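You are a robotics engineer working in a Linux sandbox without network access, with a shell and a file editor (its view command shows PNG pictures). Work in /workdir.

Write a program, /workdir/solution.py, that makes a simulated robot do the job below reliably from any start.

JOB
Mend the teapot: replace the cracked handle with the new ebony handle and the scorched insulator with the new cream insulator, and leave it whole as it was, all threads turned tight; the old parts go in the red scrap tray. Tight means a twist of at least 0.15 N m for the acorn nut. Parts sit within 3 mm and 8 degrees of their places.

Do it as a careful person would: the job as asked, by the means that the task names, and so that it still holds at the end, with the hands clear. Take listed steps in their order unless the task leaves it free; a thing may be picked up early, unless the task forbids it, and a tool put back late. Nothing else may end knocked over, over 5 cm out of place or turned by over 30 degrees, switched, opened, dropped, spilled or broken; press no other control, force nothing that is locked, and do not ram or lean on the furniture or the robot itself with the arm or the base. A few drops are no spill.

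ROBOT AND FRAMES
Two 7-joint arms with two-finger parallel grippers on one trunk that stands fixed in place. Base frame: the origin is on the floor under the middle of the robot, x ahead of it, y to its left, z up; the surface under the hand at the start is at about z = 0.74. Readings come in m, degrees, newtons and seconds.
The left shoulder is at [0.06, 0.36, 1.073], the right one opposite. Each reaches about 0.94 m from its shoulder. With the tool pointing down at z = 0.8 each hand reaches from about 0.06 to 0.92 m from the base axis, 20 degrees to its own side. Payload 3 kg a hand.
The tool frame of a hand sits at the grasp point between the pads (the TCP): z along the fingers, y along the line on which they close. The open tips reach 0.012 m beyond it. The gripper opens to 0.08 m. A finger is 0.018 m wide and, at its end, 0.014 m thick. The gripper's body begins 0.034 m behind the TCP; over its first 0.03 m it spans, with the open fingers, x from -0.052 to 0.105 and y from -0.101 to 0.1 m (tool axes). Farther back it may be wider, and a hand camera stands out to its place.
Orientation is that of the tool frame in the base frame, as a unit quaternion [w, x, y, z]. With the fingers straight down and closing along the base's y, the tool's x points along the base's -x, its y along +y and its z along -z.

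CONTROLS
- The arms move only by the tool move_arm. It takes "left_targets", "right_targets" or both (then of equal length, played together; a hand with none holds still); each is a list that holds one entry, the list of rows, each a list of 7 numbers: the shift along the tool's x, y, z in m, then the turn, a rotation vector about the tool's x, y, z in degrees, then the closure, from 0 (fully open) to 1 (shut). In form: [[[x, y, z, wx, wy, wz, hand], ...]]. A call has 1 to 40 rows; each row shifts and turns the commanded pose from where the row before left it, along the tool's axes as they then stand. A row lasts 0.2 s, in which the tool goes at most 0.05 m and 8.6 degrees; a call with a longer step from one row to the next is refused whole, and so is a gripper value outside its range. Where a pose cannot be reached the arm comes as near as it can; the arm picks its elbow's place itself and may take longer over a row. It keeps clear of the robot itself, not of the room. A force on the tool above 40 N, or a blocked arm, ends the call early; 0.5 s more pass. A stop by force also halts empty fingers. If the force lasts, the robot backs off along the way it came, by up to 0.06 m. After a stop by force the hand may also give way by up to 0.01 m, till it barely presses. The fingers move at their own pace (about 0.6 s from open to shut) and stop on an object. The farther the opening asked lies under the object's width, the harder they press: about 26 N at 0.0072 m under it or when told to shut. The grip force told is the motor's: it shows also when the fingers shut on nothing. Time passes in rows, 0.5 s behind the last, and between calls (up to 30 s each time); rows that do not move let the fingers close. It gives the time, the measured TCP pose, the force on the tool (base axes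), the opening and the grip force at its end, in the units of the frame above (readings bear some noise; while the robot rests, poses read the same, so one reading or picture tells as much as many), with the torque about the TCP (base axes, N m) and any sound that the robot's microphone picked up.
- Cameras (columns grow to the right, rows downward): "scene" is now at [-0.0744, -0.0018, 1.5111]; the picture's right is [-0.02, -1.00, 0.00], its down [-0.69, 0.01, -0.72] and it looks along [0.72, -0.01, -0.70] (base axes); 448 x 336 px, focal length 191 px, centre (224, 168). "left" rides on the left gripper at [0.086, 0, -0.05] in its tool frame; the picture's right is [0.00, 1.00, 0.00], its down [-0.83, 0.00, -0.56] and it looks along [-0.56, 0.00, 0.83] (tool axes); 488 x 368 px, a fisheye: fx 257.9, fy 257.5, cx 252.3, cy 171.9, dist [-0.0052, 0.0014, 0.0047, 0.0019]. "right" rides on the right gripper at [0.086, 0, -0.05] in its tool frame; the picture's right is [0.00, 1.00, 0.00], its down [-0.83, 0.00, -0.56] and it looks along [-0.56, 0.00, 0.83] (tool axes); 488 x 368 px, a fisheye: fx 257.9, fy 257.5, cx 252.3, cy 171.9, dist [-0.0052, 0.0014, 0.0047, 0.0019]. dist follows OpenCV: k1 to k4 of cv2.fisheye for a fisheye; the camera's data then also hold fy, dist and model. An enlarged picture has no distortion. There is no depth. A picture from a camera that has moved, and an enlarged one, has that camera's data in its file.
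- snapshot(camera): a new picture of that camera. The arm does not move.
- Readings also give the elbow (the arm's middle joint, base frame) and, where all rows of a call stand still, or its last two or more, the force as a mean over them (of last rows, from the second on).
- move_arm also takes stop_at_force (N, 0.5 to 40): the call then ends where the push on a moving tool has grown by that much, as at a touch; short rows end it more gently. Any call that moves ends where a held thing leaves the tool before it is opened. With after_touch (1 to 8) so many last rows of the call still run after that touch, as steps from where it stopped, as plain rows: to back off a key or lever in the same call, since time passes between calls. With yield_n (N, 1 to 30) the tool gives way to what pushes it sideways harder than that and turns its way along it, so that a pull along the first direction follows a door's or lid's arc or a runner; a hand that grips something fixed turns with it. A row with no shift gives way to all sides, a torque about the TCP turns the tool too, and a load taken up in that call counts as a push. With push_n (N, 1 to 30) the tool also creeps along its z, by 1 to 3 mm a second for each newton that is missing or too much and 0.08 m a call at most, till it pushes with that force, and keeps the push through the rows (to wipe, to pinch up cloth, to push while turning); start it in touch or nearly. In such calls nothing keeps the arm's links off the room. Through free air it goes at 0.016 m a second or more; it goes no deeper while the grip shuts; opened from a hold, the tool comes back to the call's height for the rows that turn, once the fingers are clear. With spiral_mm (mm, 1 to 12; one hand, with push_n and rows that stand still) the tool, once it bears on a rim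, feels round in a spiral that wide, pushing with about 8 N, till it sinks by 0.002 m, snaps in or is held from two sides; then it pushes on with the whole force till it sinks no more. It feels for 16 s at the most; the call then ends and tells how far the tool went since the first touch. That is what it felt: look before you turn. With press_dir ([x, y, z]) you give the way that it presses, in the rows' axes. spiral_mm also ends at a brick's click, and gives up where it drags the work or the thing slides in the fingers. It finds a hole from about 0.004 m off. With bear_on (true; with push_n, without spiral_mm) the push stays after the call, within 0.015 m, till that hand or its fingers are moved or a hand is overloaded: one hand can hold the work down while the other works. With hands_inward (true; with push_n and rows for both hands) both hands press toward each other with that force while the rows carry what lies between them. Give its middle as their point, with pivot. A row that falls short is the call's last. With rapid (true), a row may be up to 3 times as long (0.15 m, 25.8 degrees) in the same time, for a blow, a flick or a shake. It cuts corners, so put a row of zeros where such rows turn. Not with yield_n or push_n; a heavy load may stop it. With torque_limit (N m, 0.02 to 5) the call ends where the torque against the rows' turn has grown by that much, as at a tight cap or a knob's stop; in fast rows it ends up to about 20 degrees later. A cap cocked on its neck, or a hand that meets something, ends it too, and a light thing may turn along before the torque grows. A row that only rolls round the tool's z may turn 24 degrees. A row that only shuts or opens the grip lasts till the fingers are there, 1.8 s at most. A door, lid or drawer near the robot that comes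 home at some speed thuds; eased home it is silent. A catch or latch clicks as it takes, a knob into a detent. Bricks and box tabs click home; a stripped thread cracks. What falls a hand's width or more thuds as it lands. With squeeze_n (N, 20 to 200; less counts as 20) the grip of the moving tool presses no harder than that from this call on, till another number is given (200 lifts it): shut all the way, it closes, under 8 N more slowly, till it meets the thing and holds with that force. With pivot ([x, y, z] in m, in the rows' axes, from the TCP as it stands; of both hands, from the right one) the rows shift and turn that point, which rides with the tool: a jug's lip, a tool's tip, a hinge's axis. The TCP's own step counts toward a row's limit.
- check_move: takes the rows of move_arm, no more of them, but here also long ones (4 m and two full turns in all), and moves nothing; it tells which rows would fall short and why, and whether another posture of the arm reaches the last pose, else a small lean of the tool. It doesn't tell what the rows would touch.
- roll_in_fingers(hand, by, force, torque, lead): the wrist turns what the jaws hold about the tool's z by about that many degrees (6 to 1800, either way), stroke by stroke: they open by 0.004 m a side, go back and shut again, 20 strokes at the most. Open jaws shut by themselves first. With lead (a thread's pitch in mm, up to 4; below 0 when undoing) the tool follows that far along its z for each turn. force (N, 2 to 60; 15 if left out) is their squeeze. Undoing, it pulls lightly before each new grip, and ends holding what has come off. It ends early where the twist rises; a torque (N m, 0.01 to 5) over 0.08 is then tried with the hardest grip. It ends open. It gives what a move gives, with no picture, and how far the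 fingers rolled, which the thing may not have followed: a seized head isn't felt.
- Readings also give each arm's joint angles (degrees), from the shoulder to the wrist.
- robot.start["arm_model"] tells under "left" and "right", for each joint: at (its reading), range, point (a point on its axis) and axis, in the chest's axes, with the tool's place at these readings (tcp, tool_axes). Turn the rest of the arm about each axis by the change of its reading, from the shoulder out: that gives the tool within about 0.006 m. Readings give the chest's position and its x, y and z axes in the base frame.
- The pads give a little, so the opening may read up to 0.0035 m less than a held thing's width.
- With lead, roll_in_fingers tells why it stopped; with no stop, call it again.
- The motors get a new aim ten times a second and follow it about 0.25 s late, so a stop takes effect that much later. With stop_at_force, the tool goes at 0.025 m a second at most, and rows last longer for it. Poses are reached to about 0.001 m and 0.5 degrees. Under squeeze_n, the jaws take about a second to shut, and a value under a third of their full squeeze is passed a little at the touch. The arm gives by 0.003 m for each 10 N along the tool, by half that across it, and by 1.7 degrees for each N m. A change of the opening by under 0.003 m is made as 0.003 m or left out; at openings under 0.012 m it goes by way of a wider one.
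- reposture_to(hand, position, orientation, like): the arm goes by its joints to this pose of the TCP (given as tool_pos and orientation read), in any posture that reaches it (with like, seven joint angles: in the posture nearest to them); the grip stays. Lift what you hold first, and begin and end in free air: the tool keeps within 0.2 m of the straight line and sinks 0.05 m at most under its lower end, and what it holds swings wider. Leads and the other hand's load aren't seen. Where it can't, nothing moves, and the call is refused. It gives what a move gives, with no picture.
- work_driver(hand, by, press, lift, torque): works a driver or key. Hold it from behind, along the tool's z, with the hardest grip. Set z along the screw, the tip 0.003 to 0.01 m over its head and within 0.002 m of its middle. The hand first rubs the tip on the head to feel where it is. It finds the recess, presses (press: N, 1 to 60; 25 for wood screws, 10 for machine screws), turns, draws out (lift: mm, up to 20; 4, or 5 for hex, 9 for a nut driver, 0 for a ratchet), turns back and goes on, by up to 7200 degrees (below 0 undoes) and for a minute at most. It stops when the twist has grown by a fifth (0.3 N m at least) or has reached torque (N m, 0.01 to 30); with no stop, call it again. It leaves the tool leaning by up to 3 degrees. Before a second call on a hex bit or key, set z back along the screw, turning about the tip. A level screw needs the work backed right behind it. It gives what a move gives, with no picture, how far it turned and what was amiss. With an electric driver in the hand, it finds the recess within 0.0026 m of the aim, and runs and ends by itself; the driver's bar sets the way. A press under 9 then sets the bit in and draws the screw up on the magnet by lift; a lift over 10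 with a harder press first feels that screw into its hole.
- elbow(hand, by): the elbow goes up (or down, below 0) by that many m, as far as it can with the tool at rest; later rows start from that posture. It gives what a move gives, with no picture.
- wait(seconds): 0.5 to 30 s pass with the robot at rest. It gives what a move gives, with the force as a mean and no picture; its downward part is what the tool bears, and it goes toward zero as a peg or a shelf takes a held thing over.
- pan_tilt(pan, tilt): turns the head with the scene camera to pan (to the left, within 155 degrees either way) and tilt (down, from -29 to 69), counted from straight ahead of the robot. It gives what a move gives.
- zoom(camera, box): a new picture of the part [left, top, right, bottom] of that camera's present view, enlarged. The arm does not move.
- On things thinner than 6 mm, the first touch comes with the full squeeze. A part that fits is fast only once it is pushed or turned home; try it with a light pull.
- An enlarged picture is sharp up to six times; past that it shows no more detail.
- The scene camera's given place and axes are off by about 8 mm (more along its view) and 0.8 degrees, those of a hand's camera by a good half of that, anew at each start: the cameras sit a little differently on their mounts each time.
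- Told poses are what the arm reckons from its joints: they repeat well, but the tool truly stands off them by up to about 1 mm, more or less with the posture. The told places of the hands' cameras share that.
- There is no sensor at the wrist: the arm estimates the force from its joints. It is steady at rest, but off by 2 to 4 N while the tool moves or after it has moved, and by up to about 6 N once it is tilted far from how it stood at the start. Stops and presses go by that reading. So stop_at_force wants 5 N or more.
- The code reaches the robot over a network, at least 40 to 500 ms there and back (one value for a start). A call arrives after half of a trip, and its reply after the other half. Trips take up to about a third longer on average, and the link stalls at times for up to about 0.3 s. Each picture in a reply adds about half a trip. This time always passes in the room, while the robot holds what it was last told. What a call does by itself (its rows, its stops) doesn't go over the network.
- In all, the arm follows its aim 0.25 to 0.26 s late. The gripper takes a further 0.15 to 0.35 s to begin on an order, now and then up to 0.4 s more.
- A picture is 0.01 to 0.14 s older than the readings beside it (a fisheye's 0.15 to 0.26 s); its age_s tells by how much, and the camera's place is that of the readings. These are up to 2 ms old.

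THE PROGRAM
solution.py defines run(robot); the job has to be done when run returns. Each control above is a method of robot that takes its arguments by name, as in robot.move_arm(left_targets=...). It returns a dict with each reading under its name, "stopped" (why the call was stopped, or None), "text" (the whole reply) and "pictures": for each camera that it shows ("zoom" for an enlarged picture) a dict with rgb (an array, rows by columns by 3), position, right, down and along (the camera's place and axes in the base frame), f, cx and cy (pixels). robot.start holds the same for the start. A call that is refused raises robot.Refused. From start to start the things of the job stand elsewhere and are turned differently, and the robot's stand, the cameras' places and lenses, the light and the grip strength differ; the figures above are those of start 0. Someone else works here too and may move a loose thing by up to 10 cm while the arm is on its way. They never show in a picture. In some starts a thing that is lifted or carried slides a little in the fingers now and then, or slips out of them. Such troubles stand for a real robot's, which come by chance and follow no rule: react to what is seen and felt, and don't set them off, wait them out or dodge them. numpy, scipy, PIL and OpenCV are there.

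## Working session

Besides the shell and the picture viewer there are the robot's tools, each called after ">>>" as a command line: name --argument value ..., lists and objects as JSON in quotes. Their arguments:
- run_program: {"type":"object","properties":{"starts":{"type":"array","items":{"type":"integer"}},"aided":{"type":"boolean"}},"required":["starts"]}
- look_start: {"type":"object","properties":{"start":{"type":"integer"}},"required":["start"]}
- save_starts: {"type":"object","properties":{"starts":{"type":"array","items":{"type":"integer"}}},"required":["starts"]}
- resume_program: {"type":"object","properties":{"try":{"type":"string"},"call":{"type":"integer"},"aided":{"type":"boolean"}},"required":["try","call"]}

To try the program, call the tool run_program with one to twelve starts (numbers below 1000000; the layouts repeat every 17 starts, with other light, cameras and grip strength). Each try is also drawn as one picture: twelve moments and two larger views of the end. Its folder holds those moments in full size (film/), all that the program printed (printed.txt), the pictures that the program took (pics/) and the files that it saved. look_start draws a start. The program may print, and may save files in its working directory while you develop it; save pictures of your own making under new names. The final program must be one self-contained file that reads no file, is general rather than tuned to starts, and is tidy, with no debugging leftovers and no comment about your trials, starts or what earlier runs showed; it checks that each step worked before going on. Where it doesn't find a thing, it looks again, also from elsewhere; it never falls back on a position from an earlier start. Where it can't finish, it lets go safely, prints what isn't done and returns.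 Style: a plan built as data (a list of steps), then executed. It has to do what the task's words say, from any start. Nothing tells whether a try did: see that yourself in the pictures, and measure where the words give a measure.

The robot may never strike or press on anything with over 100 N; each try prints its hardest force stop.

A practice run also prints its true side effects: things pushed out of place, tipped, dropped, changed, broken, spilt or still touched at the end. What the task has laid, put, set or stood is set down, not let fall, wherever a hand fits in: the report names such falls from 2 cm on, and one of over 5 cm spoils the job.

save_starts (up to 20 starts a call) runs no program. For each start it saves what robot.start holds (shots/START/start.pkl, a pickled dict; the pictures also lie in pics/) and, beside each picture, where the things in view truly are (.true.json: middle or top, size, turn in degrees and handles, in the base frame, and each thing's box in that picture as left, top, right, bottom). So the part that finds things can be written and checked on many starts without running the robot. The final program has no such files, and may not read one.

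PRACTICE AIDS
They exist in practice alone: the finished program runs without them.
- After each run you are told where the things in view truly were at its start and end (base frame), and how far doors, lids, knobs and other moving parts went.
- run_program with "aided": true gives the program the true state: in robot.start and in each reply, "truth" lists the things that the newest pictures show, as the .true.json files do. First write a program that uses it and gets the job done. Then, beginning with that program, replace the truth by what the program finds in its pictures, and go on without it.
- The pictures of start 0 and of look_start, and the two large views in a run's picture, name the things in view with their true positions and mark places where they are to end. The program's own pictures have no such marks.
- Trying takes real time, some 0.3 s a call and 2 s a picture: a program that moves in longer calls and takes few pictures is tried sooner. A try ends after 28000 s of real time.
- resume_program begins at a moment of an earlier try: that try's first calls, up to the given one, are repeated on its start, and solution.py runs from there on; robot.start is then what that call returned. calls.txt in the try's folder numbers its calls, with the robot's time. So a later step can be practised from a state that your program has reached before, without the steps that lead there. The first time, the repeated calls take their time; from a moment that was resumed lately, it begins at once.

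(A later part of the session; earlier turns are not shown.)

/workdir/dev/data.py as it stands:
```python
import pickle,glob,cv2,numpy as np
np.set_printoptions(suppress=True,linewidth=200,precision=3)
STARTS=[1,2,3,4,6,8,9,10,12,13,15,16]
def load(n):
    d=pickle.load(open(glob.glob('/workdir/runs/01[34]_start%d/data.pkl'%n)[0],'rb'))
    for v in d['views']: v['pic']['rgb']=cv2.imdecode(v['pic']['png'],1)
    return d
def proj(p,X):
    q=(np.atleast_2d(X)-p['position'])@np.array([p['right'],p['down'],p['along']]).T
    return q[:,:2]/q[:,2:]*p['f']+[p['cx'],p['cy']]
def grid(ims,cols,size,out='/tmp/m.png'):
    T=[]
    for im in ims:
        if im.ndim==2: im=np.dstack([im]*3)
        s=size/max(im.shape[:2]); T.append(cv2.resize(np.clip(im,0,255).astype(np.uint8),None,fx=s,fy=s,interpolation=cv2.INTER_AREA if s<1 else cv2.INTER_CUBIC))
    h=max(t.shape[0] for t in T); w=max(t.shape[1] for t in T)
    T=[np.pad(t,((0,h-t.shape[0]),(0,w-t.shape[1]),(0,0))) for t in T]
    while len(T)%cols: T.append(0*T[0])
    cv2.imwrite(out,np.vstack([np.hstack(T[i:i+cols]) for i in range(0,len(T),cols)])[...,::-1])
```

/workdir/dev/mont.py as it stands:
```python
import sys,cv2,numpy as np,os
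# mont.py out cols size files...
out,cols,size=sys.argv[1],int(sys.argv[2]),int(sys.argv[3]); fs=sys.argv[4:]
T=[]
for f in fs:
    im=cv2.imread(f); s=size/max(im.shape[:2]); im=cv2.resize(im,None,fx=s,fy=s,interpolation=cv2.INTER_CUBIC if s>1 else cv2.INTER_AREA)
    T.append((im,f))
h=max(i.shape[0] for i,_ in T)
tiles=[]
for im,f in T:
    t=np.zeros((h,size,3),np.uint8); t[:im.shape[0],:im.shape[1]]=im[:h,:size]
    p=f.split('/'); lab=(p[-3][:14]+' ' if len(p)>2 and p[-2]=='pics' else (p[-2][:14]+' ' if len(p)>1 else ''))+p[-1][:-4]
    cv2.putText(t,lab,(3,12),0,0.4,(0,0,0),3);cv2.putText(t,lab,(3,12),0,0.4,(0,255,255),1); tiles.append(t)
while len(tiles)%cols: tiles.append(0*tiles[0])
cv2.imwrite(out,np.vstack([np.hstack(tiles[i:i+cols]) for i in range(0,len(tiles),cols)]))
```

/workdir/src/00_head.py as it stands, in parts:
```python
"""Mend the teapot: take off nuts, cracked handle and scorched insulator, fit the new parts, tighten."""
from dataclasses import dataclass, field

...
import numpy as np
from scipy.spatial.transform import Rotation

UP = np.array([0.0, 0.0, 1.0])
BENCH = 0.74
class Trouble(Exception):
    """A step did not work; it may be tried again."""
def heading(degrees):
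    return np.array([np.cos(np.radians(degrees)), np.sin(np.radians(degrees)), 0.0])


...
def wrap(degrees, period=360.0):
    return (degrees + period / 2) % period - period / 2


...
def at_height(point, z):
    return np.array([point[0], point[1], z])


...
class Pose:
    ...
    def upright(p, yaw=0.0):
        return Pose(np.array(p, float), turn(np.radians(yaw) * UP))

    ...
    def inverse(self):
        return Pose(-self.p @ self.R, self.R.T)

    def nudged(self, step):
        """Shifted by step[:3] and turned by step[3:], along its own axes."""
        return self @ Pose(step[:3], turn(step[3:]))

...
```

View /tmp/m.png

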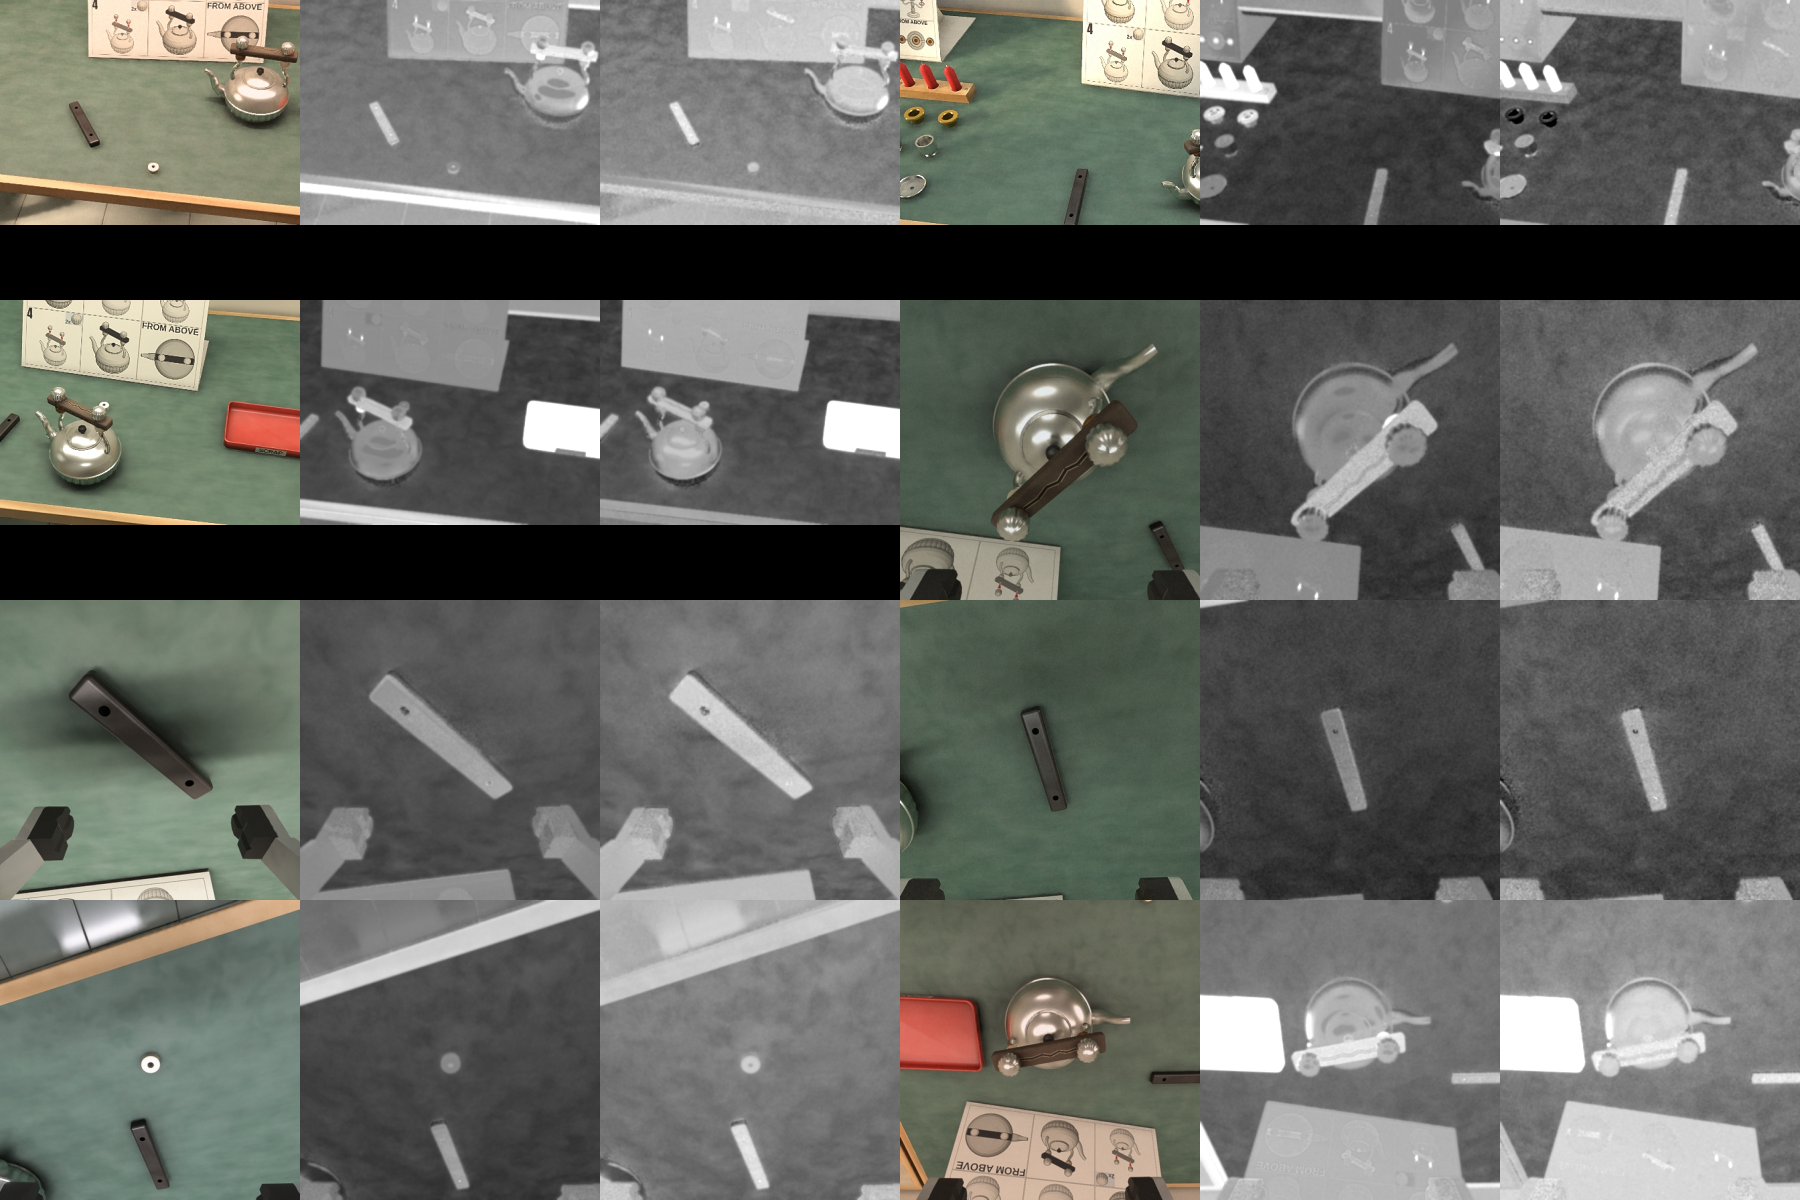

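```bash
cd /workdir && cat > dev/build.sh <<'E'
#!/bin/sh
# build.sh [extra files appended]  -> solution.py ; always refreshes dev/sol.py
cd /workdir; cat src/*.py > dev/sol.py; cat src/*.py "$@" > solution.py; python3 -c "import solution"
E
chmod +x dev/build.sh
sed -i 's/^from scipy.spatial.transform import Rotation/from scipy.spatial import ConvexHull\nfrom scipy.spatial.transform import Rotation/' src/00_head.py
cat > src/10_shapes.py <<'E'
# ---------------------------------------------------------------- what the things look like

class Piece:
    """A convex part of a thing; `tone` tells whether it is darker (-1) or lighter (1) than what is behind it."""

    def __init__(self, millimetres, tone=0, trust=1.0):
        hull = ConvexHull(np.asarray(millimetres, float) / 1000)
        self.points = hull.points[hull.vertices]
        self.faces = np.unique(hull.equations.round(6), axis=0)
        self.tone, self.trust = tone, trust

    def moved(self, pose):
        twin = copy(self)
        normals = self.faces[:, :3] @ pose.R.T
        twin.points, twin.faces = pose(self.points), np.c_[normals, self.faces[:, 3] - normals @ pose.p]
        return twin

    def hides(self, points, eye, margin):
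        """Which of the points cannot be seen from `eye`, the piece being thicker by `margin`."""
        middle = self.points.mean(0)
        rays = (points - eye) / np.linalg.norm(points - eye, axis=1)[:, None]
        size = np.linalg.norm(self.points - middle, axis=1).max()
        near = np.linalg.norm(np.cross(rays, middle - eye), axis=1) < size + 0.002
        here = points[near] @ self.faces[:, :3].T + self.faces[:, 3] - margin
        there = self.faces[:, :3] @ eye + self.faces[:, 3] - margin
        crossing = here / (here - there + 1e-12)
        enter = np.where(there < here, crossing, 0).max(1, initial=0)
        near[near] = enter < np.where(there >= here, crossing, 1).min(1, initial=1)
        return near


def turned(profile, sides=48):
    """Points of a body of revolution from (radius, height) pairs."""
    return np.array([radius * heading(360 * k / sides) + z * UP for radius, z in profile for k in range(sides)])


def rounded(corners, radius, sides=16):
    """Points of balls set at the corners."""
    ball = turned([radius * heading(a)[:2] for a in np.linspace(-90, 90, sides // 2 + 1)], sides)
    return (np.array(corners, float)[:, None] + ball).reshape(-1, 3)


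def block(xs, ys, zs):
    return np.array([(x, y, z) for x in xs for y in ys for z in zs], float)


STUD = 0.044
SEAT, RING_HEIGHT, HANDLE_HEIGHT, STUD_TOP = 0.128, 0.011, 0.016, 0.164

HANDLE = [Piece(rounded(block((-63, 63), (-8, 8), (3, 13)), 3), -1)]
HOLES = [Piece(turned([(3.4, 15.9), (3.4, 16)], 24) + [x, 0, 0], -1) for x in (-44, 44)]
RING = [Piece(turned([(10, 0), (10, 11)]))]
BORE = [Piece(turned([(3.4, 10.9), (3.4, 11)], 24), -1)]
NUT = [Piece(turned([(7.5, 0), (12, 2), (12, 14), (10.5, 17.5), (7, 20.5), (1, 22)]), trust=0.5)]
BODY = [Piece(turned([(45, 0), (60, 15), (68, 35), (66, 48), (58, 63), (46, 74), (34, 80)], 64), trust=0.5),
        Piece(rounded([(0, 0, 101)], 7.7, 32), -1),
        Piece(rounded([(101, 0, 70), (113, 0, 78)], 5), trust=0.3)]


E
sed -i 's/^from dataclasses import dataclass, field/from copy import copy\nfrom dataclasses import dataclass, field/' src/00_head.py
cat > src/20_vision.py <<'E'
# ---------------------------------------------------------------- pictures

def camera_pose(picture):
    axes = np.array([picture["right"], picture["down"], picture["along"]], float).T
    return Pose(np.array(picture["position"], float), Rotation.from_matrix(axes).as_matrix())


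def sample(image, pixels):
    pixels = np.clip(pixels, -1e4, 1e4).astype(np.float32)
    return cv2.remap(image, pixels[..., 0], pixels[..., 1], cv2.INTER_LINEAR, borderMode=cv2.BORDER_REPLICATE)


@dataclass
class Mount:
    """Where a camera truly sits, seen from where it is said to sit."""
    error: Pose = field(default_factory=lambda: Pose(np.zeros(3)))


class View:
    """An undistorted picture as brightness and redness, both counted from those of the green bench."""

    def __init__(self, picture, mount, blockers=()):
        self.told, self.mount, self.blockers = camera_pose(picture), mount, list(blockers)
        self.f, self.centre = picture["f"], np.array([picture["cx"], picture["cy"]]) - 0.5
        rgb = cv2.GaussianBlur(np.asarray(picture["rgb"], np.float32), (0, 0), 0.8) + 8
        self.size = np.array(rgb.shape[1::-1])
        light, red = np.log(rgb.mean(2)), np.log(rgb[..., 0] / rgb[..., 1])
        bench = red < np.percentile(red[::4, ::4], 15) + 0.05
        self.light, self.red = light - np.median(light[bench]), red - np.median(red[bench])
        self.shades = np.dstack([2 * np.exp(self.light / 2), 2 * np.minimum(self.red, 0.6)]).astype(np.float32)

    @property
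    def camera(self):
        return self.told @ self.mount.error

    def pixels(self, points):
        seen = self.camera.inverse()(points)
        return seen[..., :2] / np.maximum(seen[..., 2:], 1e-3) * self.f + self.centre

    def holds(self, pixels, margin=0):
        return ((pixels >= margin) & (pixels <= self.size - 1 - margin)).all(-1)


class Outline:
    """The visible outline of a shape in a view, and how strong the picture's edges are across it."""

    def __init__(self, view, shape, pose, reach):
        traced = [self.trace(view, piece, pose) for piece in shape]
        owner = np.concatenate([np.full(len(points), k) for k, (points, _) in enumerate(traced)])
        points, normals = (np.concatenate(column) for column in zip(*traced))
        eye = view.camera.p
        seen = view.holds(view.pixels(pose(points)), 3)
        for k, piece in enumerate(shape):
            seen &= (piece.trust > 0) & (owner == k) | (owner != k) & ~piece.hides(points, pose.inverse()(eye), -0.0002)
        for piece in view.blockers:
            seen &= ~piece.hides(pose(points), eye, 0.0005)
        self.view, self.points, self.normals, self.owner = view, points[seen], normals[seen], owner[seen]
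        self.trust = np.array([piece.trust for piece in shape])[self.owner]
        self.pixels, self.reach = view.pixels(pose(self.points)), int(reach)
        if len(self.points) < 8:
            raise Trouble("the thing is out of sight")
        across = self.pixels[:, None] + np.arange(-self.reach - 1, self.reach + 2)[:, None] * self.normals[:, None]
        along = self.normals[:, None, ::-1] * [1, -1]
        profile = sum(sample(view.shades, across + k * along) for k in (-1, 0, 1)) / 3
        step = profile[:, 2:] - profile[:, :-2]
        tone = np.array([piece.tone for piece in shape])[self.owner]
        step[..., 0] *= np.where(step[..., 0] * tone[:, None] > 0, 0.2, 1)
        self.strength = np.linalg.norm(step, axis=2)

    @staticmethod
    def trace(view, piece, pose):
        pixels = view.pixels(pose(piece.points))
        ring = cv2.convexHull(pixels.astype(np.float32), returnPoints=False).ravel()
        ring = np.append(ring, ring[0])
        sides = np.diff(pixels[ring], axis=0)
        lengths = np.linalg.norm(sides, axis=1) + 1e-9
        run = np.append(0, np.cumsum(lengths))
        stops = np.linspace(0, run[-1], int(np.clip(run[-1] / 3, 12, 300)), endpoint=False)
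        points = np.array([np.interp(stops, run, column) for column in piece.points[ring].T]).T
        return points, (sides[:, ::-1] * [1, -1] / lengths[:, None])[np.searchsorted(run, stops, "right") - 1]

    def slopes(self, pose):
        """How far the outline moves outward, in pixels, as the thing and the camera are nudged."""
        relative = self.view.camera.inverse() @ pose
        seen = relative(self.points)
        pull = np.c_[self.normals, -(self.normals * seen[:, :2]).sum(1) / seen[:, 2]] * self.view.f / seen[:, 2:]
        own = pull @ relative.R
        return np.hstack([own, np.cross(self.points, own), -pull, np.cross(pull, seen)])

    def ridges(self):
        """The edges across the outline, each with a clearness from 0 to 1."""
        crest = self.strength >= cv2.dilate(self.strength, np.ones((1, 5), np.uint8))
        crest[:, [0, -1]] = False
        return crest * self.strength ** 2 / (self.strength ** 2 + 0.15 ** 2)

    def nearest_edges(self):
        """For each point, how far outward its edge lies, and how clear that is."""
        ridges, rows = self.ridges(), np.arange(len(self.points))
        best = np.clip((ridges * np.hanning(2 * self.reach + 1)).argmax(1), 1, 2 * self.reach - 1)
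        before, top, after = (self.strength[rows, best + k] for k in (-1, 0, 1))
        between = np.clip((after - before) / np.maximum(4 * top - 2 * before - 2 * after, 1e-6), -0.5, 0.5)
        return best - self.reach + between, ridges[rows, best]


def snap(view, shape, pose, spread):
    """The pose, among many within `spread` of the given one, whose outline lies on the most edges."""
    spread = np.array(spread, float)
    draws = np.random.default_rng(0).uniform(-1, 1, (1500, 6)) * (np.arange(1500) > 0)[:, None]
    for _ in range(3):
        reach = np.abs(Outline(view, shape, pose, 1).slopes(pose)[:, :6] * spread).sum(1)
        outline = Outline(view, shape, pose, min(reach.max(), 80) + 3)
        width = max(1.0, reach.mean() / 10)
        ridges = outline.ridges()
        spans = np.arange(-int(2 * width), int(2 * width) + 1)
        near = np.max([np.roll(ridges, k, 1) * np.exp(-0.5 * (k / width) ** 2) for k in spans], axis=0)
        shifts = np.rint(outline.slopes(pose)[:, :6] @ (draws * spread).T).astype(int) + outline.reach
        scores = np.take_along_axis(near, np.clip(shifts, 0, 2 * outline.reach), 1).sum(0)
        pose, spread = pose.nudged(draws[scores.argmax()] * spread), spread / 3
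        if width == 1.0:
            break
    return pose


def refine(views, shape, pose, spread, mount_spread=np.zeros(6), seeds=None):
    """Fits the outline to the edges of all views; gives the pose and the share of the outline that is borne out."""
    spread, total, mount = np.r_[spread, mount_spread], np.zeros(12), views[0].mount
    for reach in (6, 4, 3):
        outlines = [Outline(view, shape, seed, reach) for view, seed in zip(views, seeds or [pose] * len(views))]
        offsets, clear = (np.concatenate(column) for column in zip(*(o.nearest_edges() for o in outlines)))
        trust = np.concatenate([o.trust for o in outlines])
        for slack in (50, 5, 2, 1) if seeds else (reach / 2, 1, 1):
            moved = [((o.view.pixels(pose(o.points)) - o.pixels) * o.normals).sum(1) for o in outlines]
            misses = offsets - np.concatenate(moved)
            weights = trust ** 2 * clear / (1 + (misses / slack) ** 2)
            slopes = np.vstack([o.slopes(pose) for o in outlines]) * spread
            step = np.linalg.solve(slopes.T * weights @ slopes + 9 * np.eye(12), slopes.T * weights @ misses - 9 * total)
            total += step
            pose, mount.error = pose.nudged((step * spread)[:6]), mount.error.nudged((step * spread)[6:])
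        seeds = None
    return pose, float(np.average((clear > 0.3) & (np.abs(misses) < 1.5), weights=trust))


E
cat >> dev/data.py <<'E'
def overlay(rgb,view,shape,pose,s=2,crop=True):
    import sol
    o=sol.Outline(view,shape,pose,4); off,cl=o.nearest_edges()
    im=cv2.resize(rgb,None,fx=s,fy=s,interpolation=cv2.INTER_CUBIC)
    for p,d,c in zip(o.pixels,off,cl):
        cv2.circle(im,tuple(np.rint(((p+.5)*s-.5)*16).astype(int)),14,(0,255,255) if c>.3 and abs(d)<1.5 else (255,0,255),-1,cv2.LINE_AA,4)
    if crop:
        lo=np.maximum((o.pixels.min(0)-15)*s,0).astype(int); hi=((o.pixels.max(0)+15)*s).astype(int); im=im[lo[1]:hi[1],lo[0]:hi[0]]
    return im
E
cat > /tmp/c.py <<'E'
import sys,time; sys.path.insert(0,'/workdir/dev')
from data import *
from sol import *
POT=BODY+[p.moved(Pose.upright([0,0,.139])) for p in HANDLE]+[p.moved(Pose.upright([x,0,z])) for x in (STUD,-STUD) for S,z in ((RING,SEAT),(NUT,.155)) for p in S]
ims=[]; FIT={}
for n in STARTS:
    d=load(n); h=d['truth']['cracked handle']; P0=Pose.upright(at_height(h['centre'],BENCH),h['yaw']+180)
    for side in ('left','right'):
        t=time.time(); m=Mount(); raw=[x for x in d['views'] if x['tag'] in('pot','potfar') and x['side']==side]; V=[View(x['pic'],m) for x in raw]
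        seeds=[refine([v],POT,snap(v,POT,P0,[.012,.012,.008,0,0,.05]),[.01,.01,.01,.01,.01,.1]) for v in V]
        P,q=refine(V,POT,P0,[.01,.01,.0,0,0,.1],[.005]*3+[.01]*3,[s[0] for s in seeds])
        print(n,side,np.round([s[1] for s in seeds],2),'q %.2f'%q,(P.p-P0.p)[:2]*1e3,'%.2f'%wrap(P.yaw-P0.yaw),m.error.p*1e3,Rotation.from_matrix(m.error.R).as_rotvec(degrees=True),'%.1fs'%(time.time()-t))
        FIT[n,side]=(P,m)
        if n in (1,16) and side=='left': ims+=[overlay(x['pic']['rgb'],v,POT,P) for x,v in list(zip(raw,V))[1:]]
grid(ims,3,640); pickle.dump(FIT,open('/tmp/fit.pkl','wb'))
E
dev/build.sh && python3 /tmp/c.py
```

```text
1 left [0.89 0.82 0.8  0.73] q 0.80 [-0.147  0.278] -0.59 [-0.122  1.724  2.082] [ 0.244 -0.002  0.503] 0.4s
1 right [0.83 0.82 0.77 0.81] q 0.79 [-0.599  0.727] -0.59 [-1.404  7.341  1.734] [0.01  0.218 0.171] 0.4s
2 left [0.88 0.8  0.79 0.82] q 0.83 [-0.195 -0.681] -1.09 [-1.904 -1.473 -5.77 ] [-0.182  0.462  0.362] 0.3s
2 right [0.89 0.8  0.79 0.82] q 0.79 [ 1.011 -0.553] -0.46 [-0.291  3.687 -0.327] [-0.291 -0.088 -0.012] 0.3s
3 left [0.87 0.86 0.82 0.82] q 0.85 [-0.36  -0.412] 0.47 [ 4.301 -2.148 -1.891] [ 0.177 -0.079 -0.157] 0.3s
3 right [0.87 0.82 0.84 0.81] q 0.85 [-0.429 -0.365] 0.45 [ 1.035 -1.032 -0.104] [-0.415 -0.15  -0.165] 0.3s
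4 left [0.8  0.85 0.84 0.83] q 0.83 [-0.17  -0.056] 0.64 [-0.576  2.006  5.392] [-0.43  -0.205 -0.34 ] 0.4s
4 right [0.86 0.81 0.85 0.82] q 0.84 [-0.362  0.872] -0.20 [ -4.213   4.166 -10.747] [-0.511 -0.118  0.036] 0.3s
6 left [0.86 0.82 0.78 0.82] q 0.83 [0.366 0.351] -0.45 [ 0.673  1.916 -0.033] [-0.136 -0.413 -0.101] 0.4s
6 right [0.8  0.78 0.82 0.81] q 0.81 [ 0.199 -0.516] -0.11 [-3.91   1.352 -2.361] [-0.605  0.121  0.178] 0.4s
8 left [0.86 0.83 0.77 0.79] q 0.77 [-0.266  0.642] -0.38 [-0.211  3.96   0.351] [-0.613 -0.159 -0.09 ] 0.4s
8 right [0.85 0.82 0.82 0.79] q 0.81 [0.094 1.011] -0.37 [-4.461  1.165 -6.078] [ 0.116 -0.064 -0.122] 0.3s
9 left [0.85 0.82 0.84 0.86] q 0.84 [-0.718 -0.009] 0.78 [ 4.151  0.78  -9.775] [-0.236 -0.044 -0.096] 0.3s
9 right [0.88 0.83 0.82 0.82] q 0.83 [-1.178  1.524] -0.07 [-2.49  -0.157 -2.81 ] [-0.07  -0.222 -0.091] 0.4s
10 left [0.87 0.83 0.81 0.84] q 0.83 [-0.079  0.229] 0.75 [ 1.76  -5.105  0.101] [ 0.128 -0.226 -0.236] 0.4s
10 right [0.86 0.8  0.84 0.84] q 0.83 [ 0.631 -0.462] 0.63 [  2.777  -2.806 -18.666] [0.195 0.298 0.136] 0.4s
12 left [0.83 0.78 0.8  0.77] q 0.76 [0.525 0.596] 0.51 [-3.001  2.95  10.291] [ 0.163 -0.095  0.05 ] 0.4s
12 right [0.84 0.83 0.83 0.83] q 0.80 [ 0.489 -0.292] 0.43 [-2.418  3.667  2.85 ] [-0.54   0.277  0.273] 0.4s
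13 left [0.83 0.77 0.77 0.78] q 0.78 [0.027 0.659] 0.42 [ 1.115  0.842 -4.375] [-0.264  0.126  0.06 ] 0.4s
13 right [0.88 0.77 0.84 0.83] q 0.82 [-1.407 -0.493] 0.09 [ 2.771 -3.535  5.826] [-0.077  0.267  0.143] 0.4s
15 left [0.9  0.82 0.82 0.81] q 0.83 [ 0.638 -0.569] -0.04 [-0.967 -2.795 -0.586] [-0.064  0.224  0.177] 0.4s
15 right [0.85 0.78 0.78 0.75] q 0.78 [1.471 0.055] 0.36 [ 1.289  1.23  -5.303] [ 0.194  0.251 -0.436] 0.3s
16 left [0.88 0.81 0.78 0.8 ] q 0.80 [0.16  0.335] 0.48 [-1.515  4.129  4.468] [-0.094 -0.335 -0.188] 0.4s
16 right [0.81 0.78 0.79 0.79] q 0.79 [0.447 1.681] 0.49 [ 3.347 -2.106 -3.546] [0.066 0.194 0.436] 0.3s
```

View /tmp/m.png

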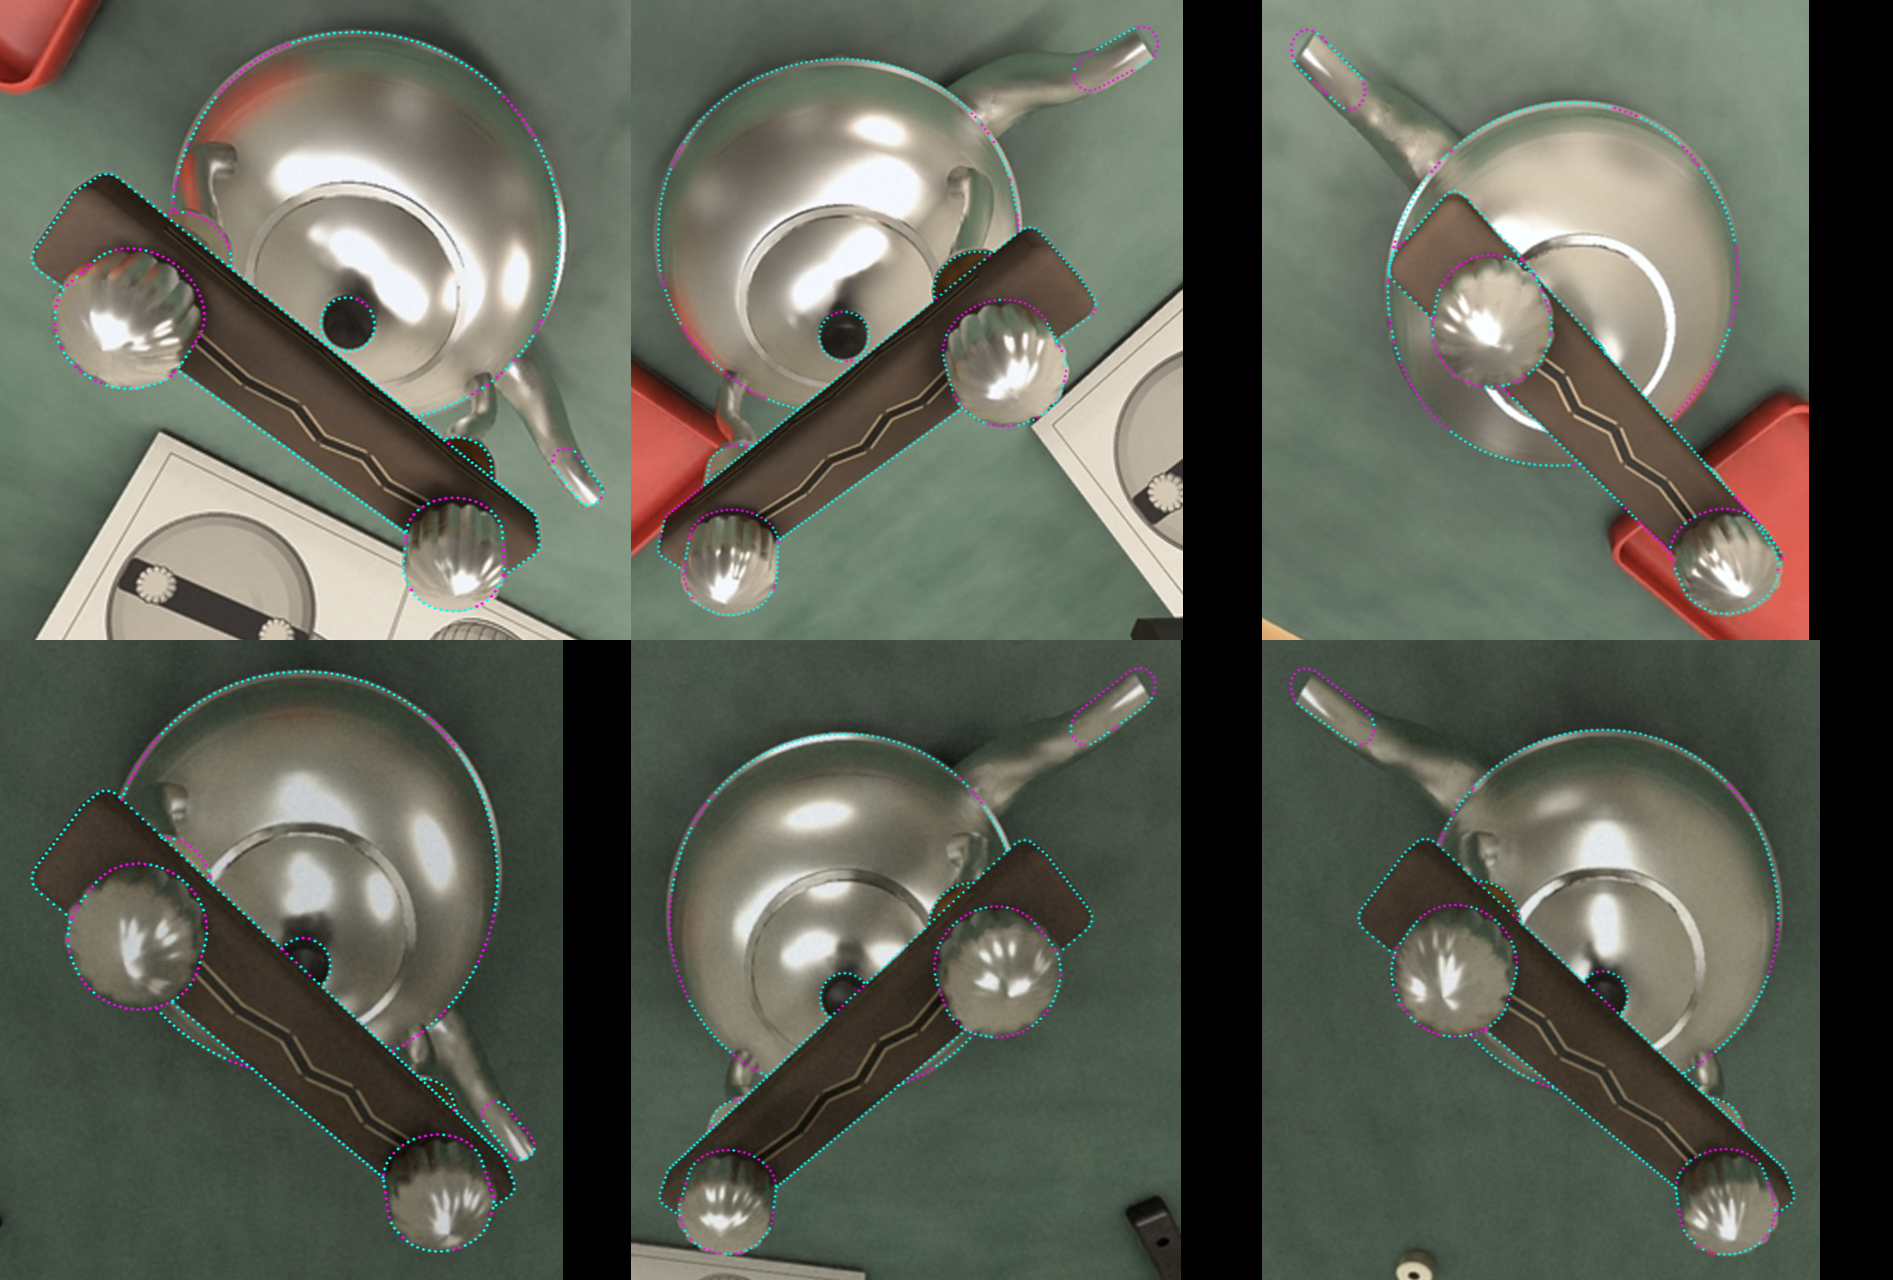

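```bash
cd /workdir && ls src dev
cat > /tmp/c2.py <<'E'
# fit the shape dimensions by gauss-newton on all data
import sys,time; sys.path.insert(0,'/workdir/dev')
from data import *
from sol import *
FIT=pickle.load(open('/tmp/fit.pkl','rb'))
POT=BODY+[p.moved(Pose.upright([0,0,.139])) for p in HANDLE]+[p.moved(Pose.upright([x,0,z])) for x in (STUD,-STUD) for S,z in ((RING,SEAT),(NUT,.155)) for p in S]
names=['belly','knob','spout','handle','ringA','nutA','ringB','nutB']
R={k:[] for k in range(len(POT))}
for n in STARTS:
    d=load(n)
    for side in ('left','right'):
        P,m=FIT[n,side]
        for x in d['views']:
            if x['tag']=='pot' and x['side']==side:
                v=View(x['pic'],m); o=Outline(v,POT,P,7); off,cl=o.nearest_edges(); J=o.slopes(P)[:,:3]; s=np.linalg.norm(J,axis=1); N=J/s[:,None]
                for k in R: i=(o.owner==k)&(cl>.3); R[k].append(np.c_[N[i],off[i]/s[i]*1e3])
for k in R:
    a=np.vstack(R[k]); el=np.degrees(np.arcsin(a[:,2])); print(names[k])
    for lab,sel in ([('end',abs(a[:,1])<.1),('side',abs(a[:,0])<.1),('corner',(abs(a[:,0])>.4)&(abs(a[:,1])>.4))] if k==3 else [('',el<99)]):
        print('  ',lab,' '.join('%d:%+.2f(%.2f)'%(e,np.median(b),np.median(abs(b-np.median(b)))) for e in range(-50,60,10) for b in [a[sel&(abs(el-e)<5),3]] if len(b)>30))
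E
python3 /tmp/c2.py; python3 dev/mont.py /tmp/m.png 4 480 runs/005_start0/pics/0*zoom.png runs/009_start0/pics/0*zoom.png; ls runs/005_start0/pics/0*zoom.png runs/009_start0/pics/0*zoom.png | wc -l
```

```text
dev:
build.sh
collect.py
data.py
kin.py
lib0.py
mont.py
side.py
sol.py

src:
00_head.py
10_shapes.py
20_vision.py
belly
    -20:-0.27(0.23) -10:+0.40(0.21) 0:+0.33(0.44) 10:-0.07(0.42) 20:-0.25(0.81) 30:+0.42(0.93) 40:+0.60(0.36)
knob
    -20:+0.23(0.24) -10:+0.06(0.16) 0:-0.32(0.18) 10:-0.47(0.12) 20:-0.47(0.17)
spout
    -30:-0.66(1.46) -20:-0.28(0.86) -10:-1.10(0.62) 0:+0.74(1.41) 10:+0.53(0.39) 20:+0.07(0.78) 30:-0.04(0.48) 40:+0.10(0.24)
handle
   end 0:+0.26(0.13) 10:+0.34(0.13) 40:+0.14(0.22)
   side -50:-0.51(0.06) -40:-0.23(0.08) -30:-0.23(0.07) -20:-0.25(0.10) -10:-0.20(0.15) 10:-0.05(0.12) 20:-0.26(0.08) 30:-0.32(0.10) 40:-0.44(0.02) 50:-0.40(0.07)
   corner -10:-0.24(0.13) 0:-0.11(0.10) 10:-0.21(0.12) 20:-0.37(0.11) 30:-0.35(0.16)
ringA
    -30:-0.26(0.15) -20:+0.15(0.12) -10:+0.12(0.10) 0:+0.52(0.16)
nutA
    -50:+0.39(0.59) -40:-1.34(0.67) -30:-1.09(0.63) -20:-0.78(0.29) -10:-0.75(0.38) 0:-0.01(0.42) 10:-0.13(0.33) 20:+0.22(0.33) 30:+0.07(0.32) 40:+0.08(0.24) 50:+0.18(0.21)
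ringB
    -30:+0.35(0.51) -20:+0.32(0.22) -10:+0.18(0.38) 0:+0.46(0.59)
nutB
    -40:-1.33(0.80) -30:-1.15(0.52) -20:-0.80(0.31) -10:-0.63(0.33) 0:-0.02(0.41) 10:+0.00(0.40) 20:+0.31(0.35) 30:+0.05(0.42) 40:+0.28(0.25) 50:+0.32(0.20)
13
```

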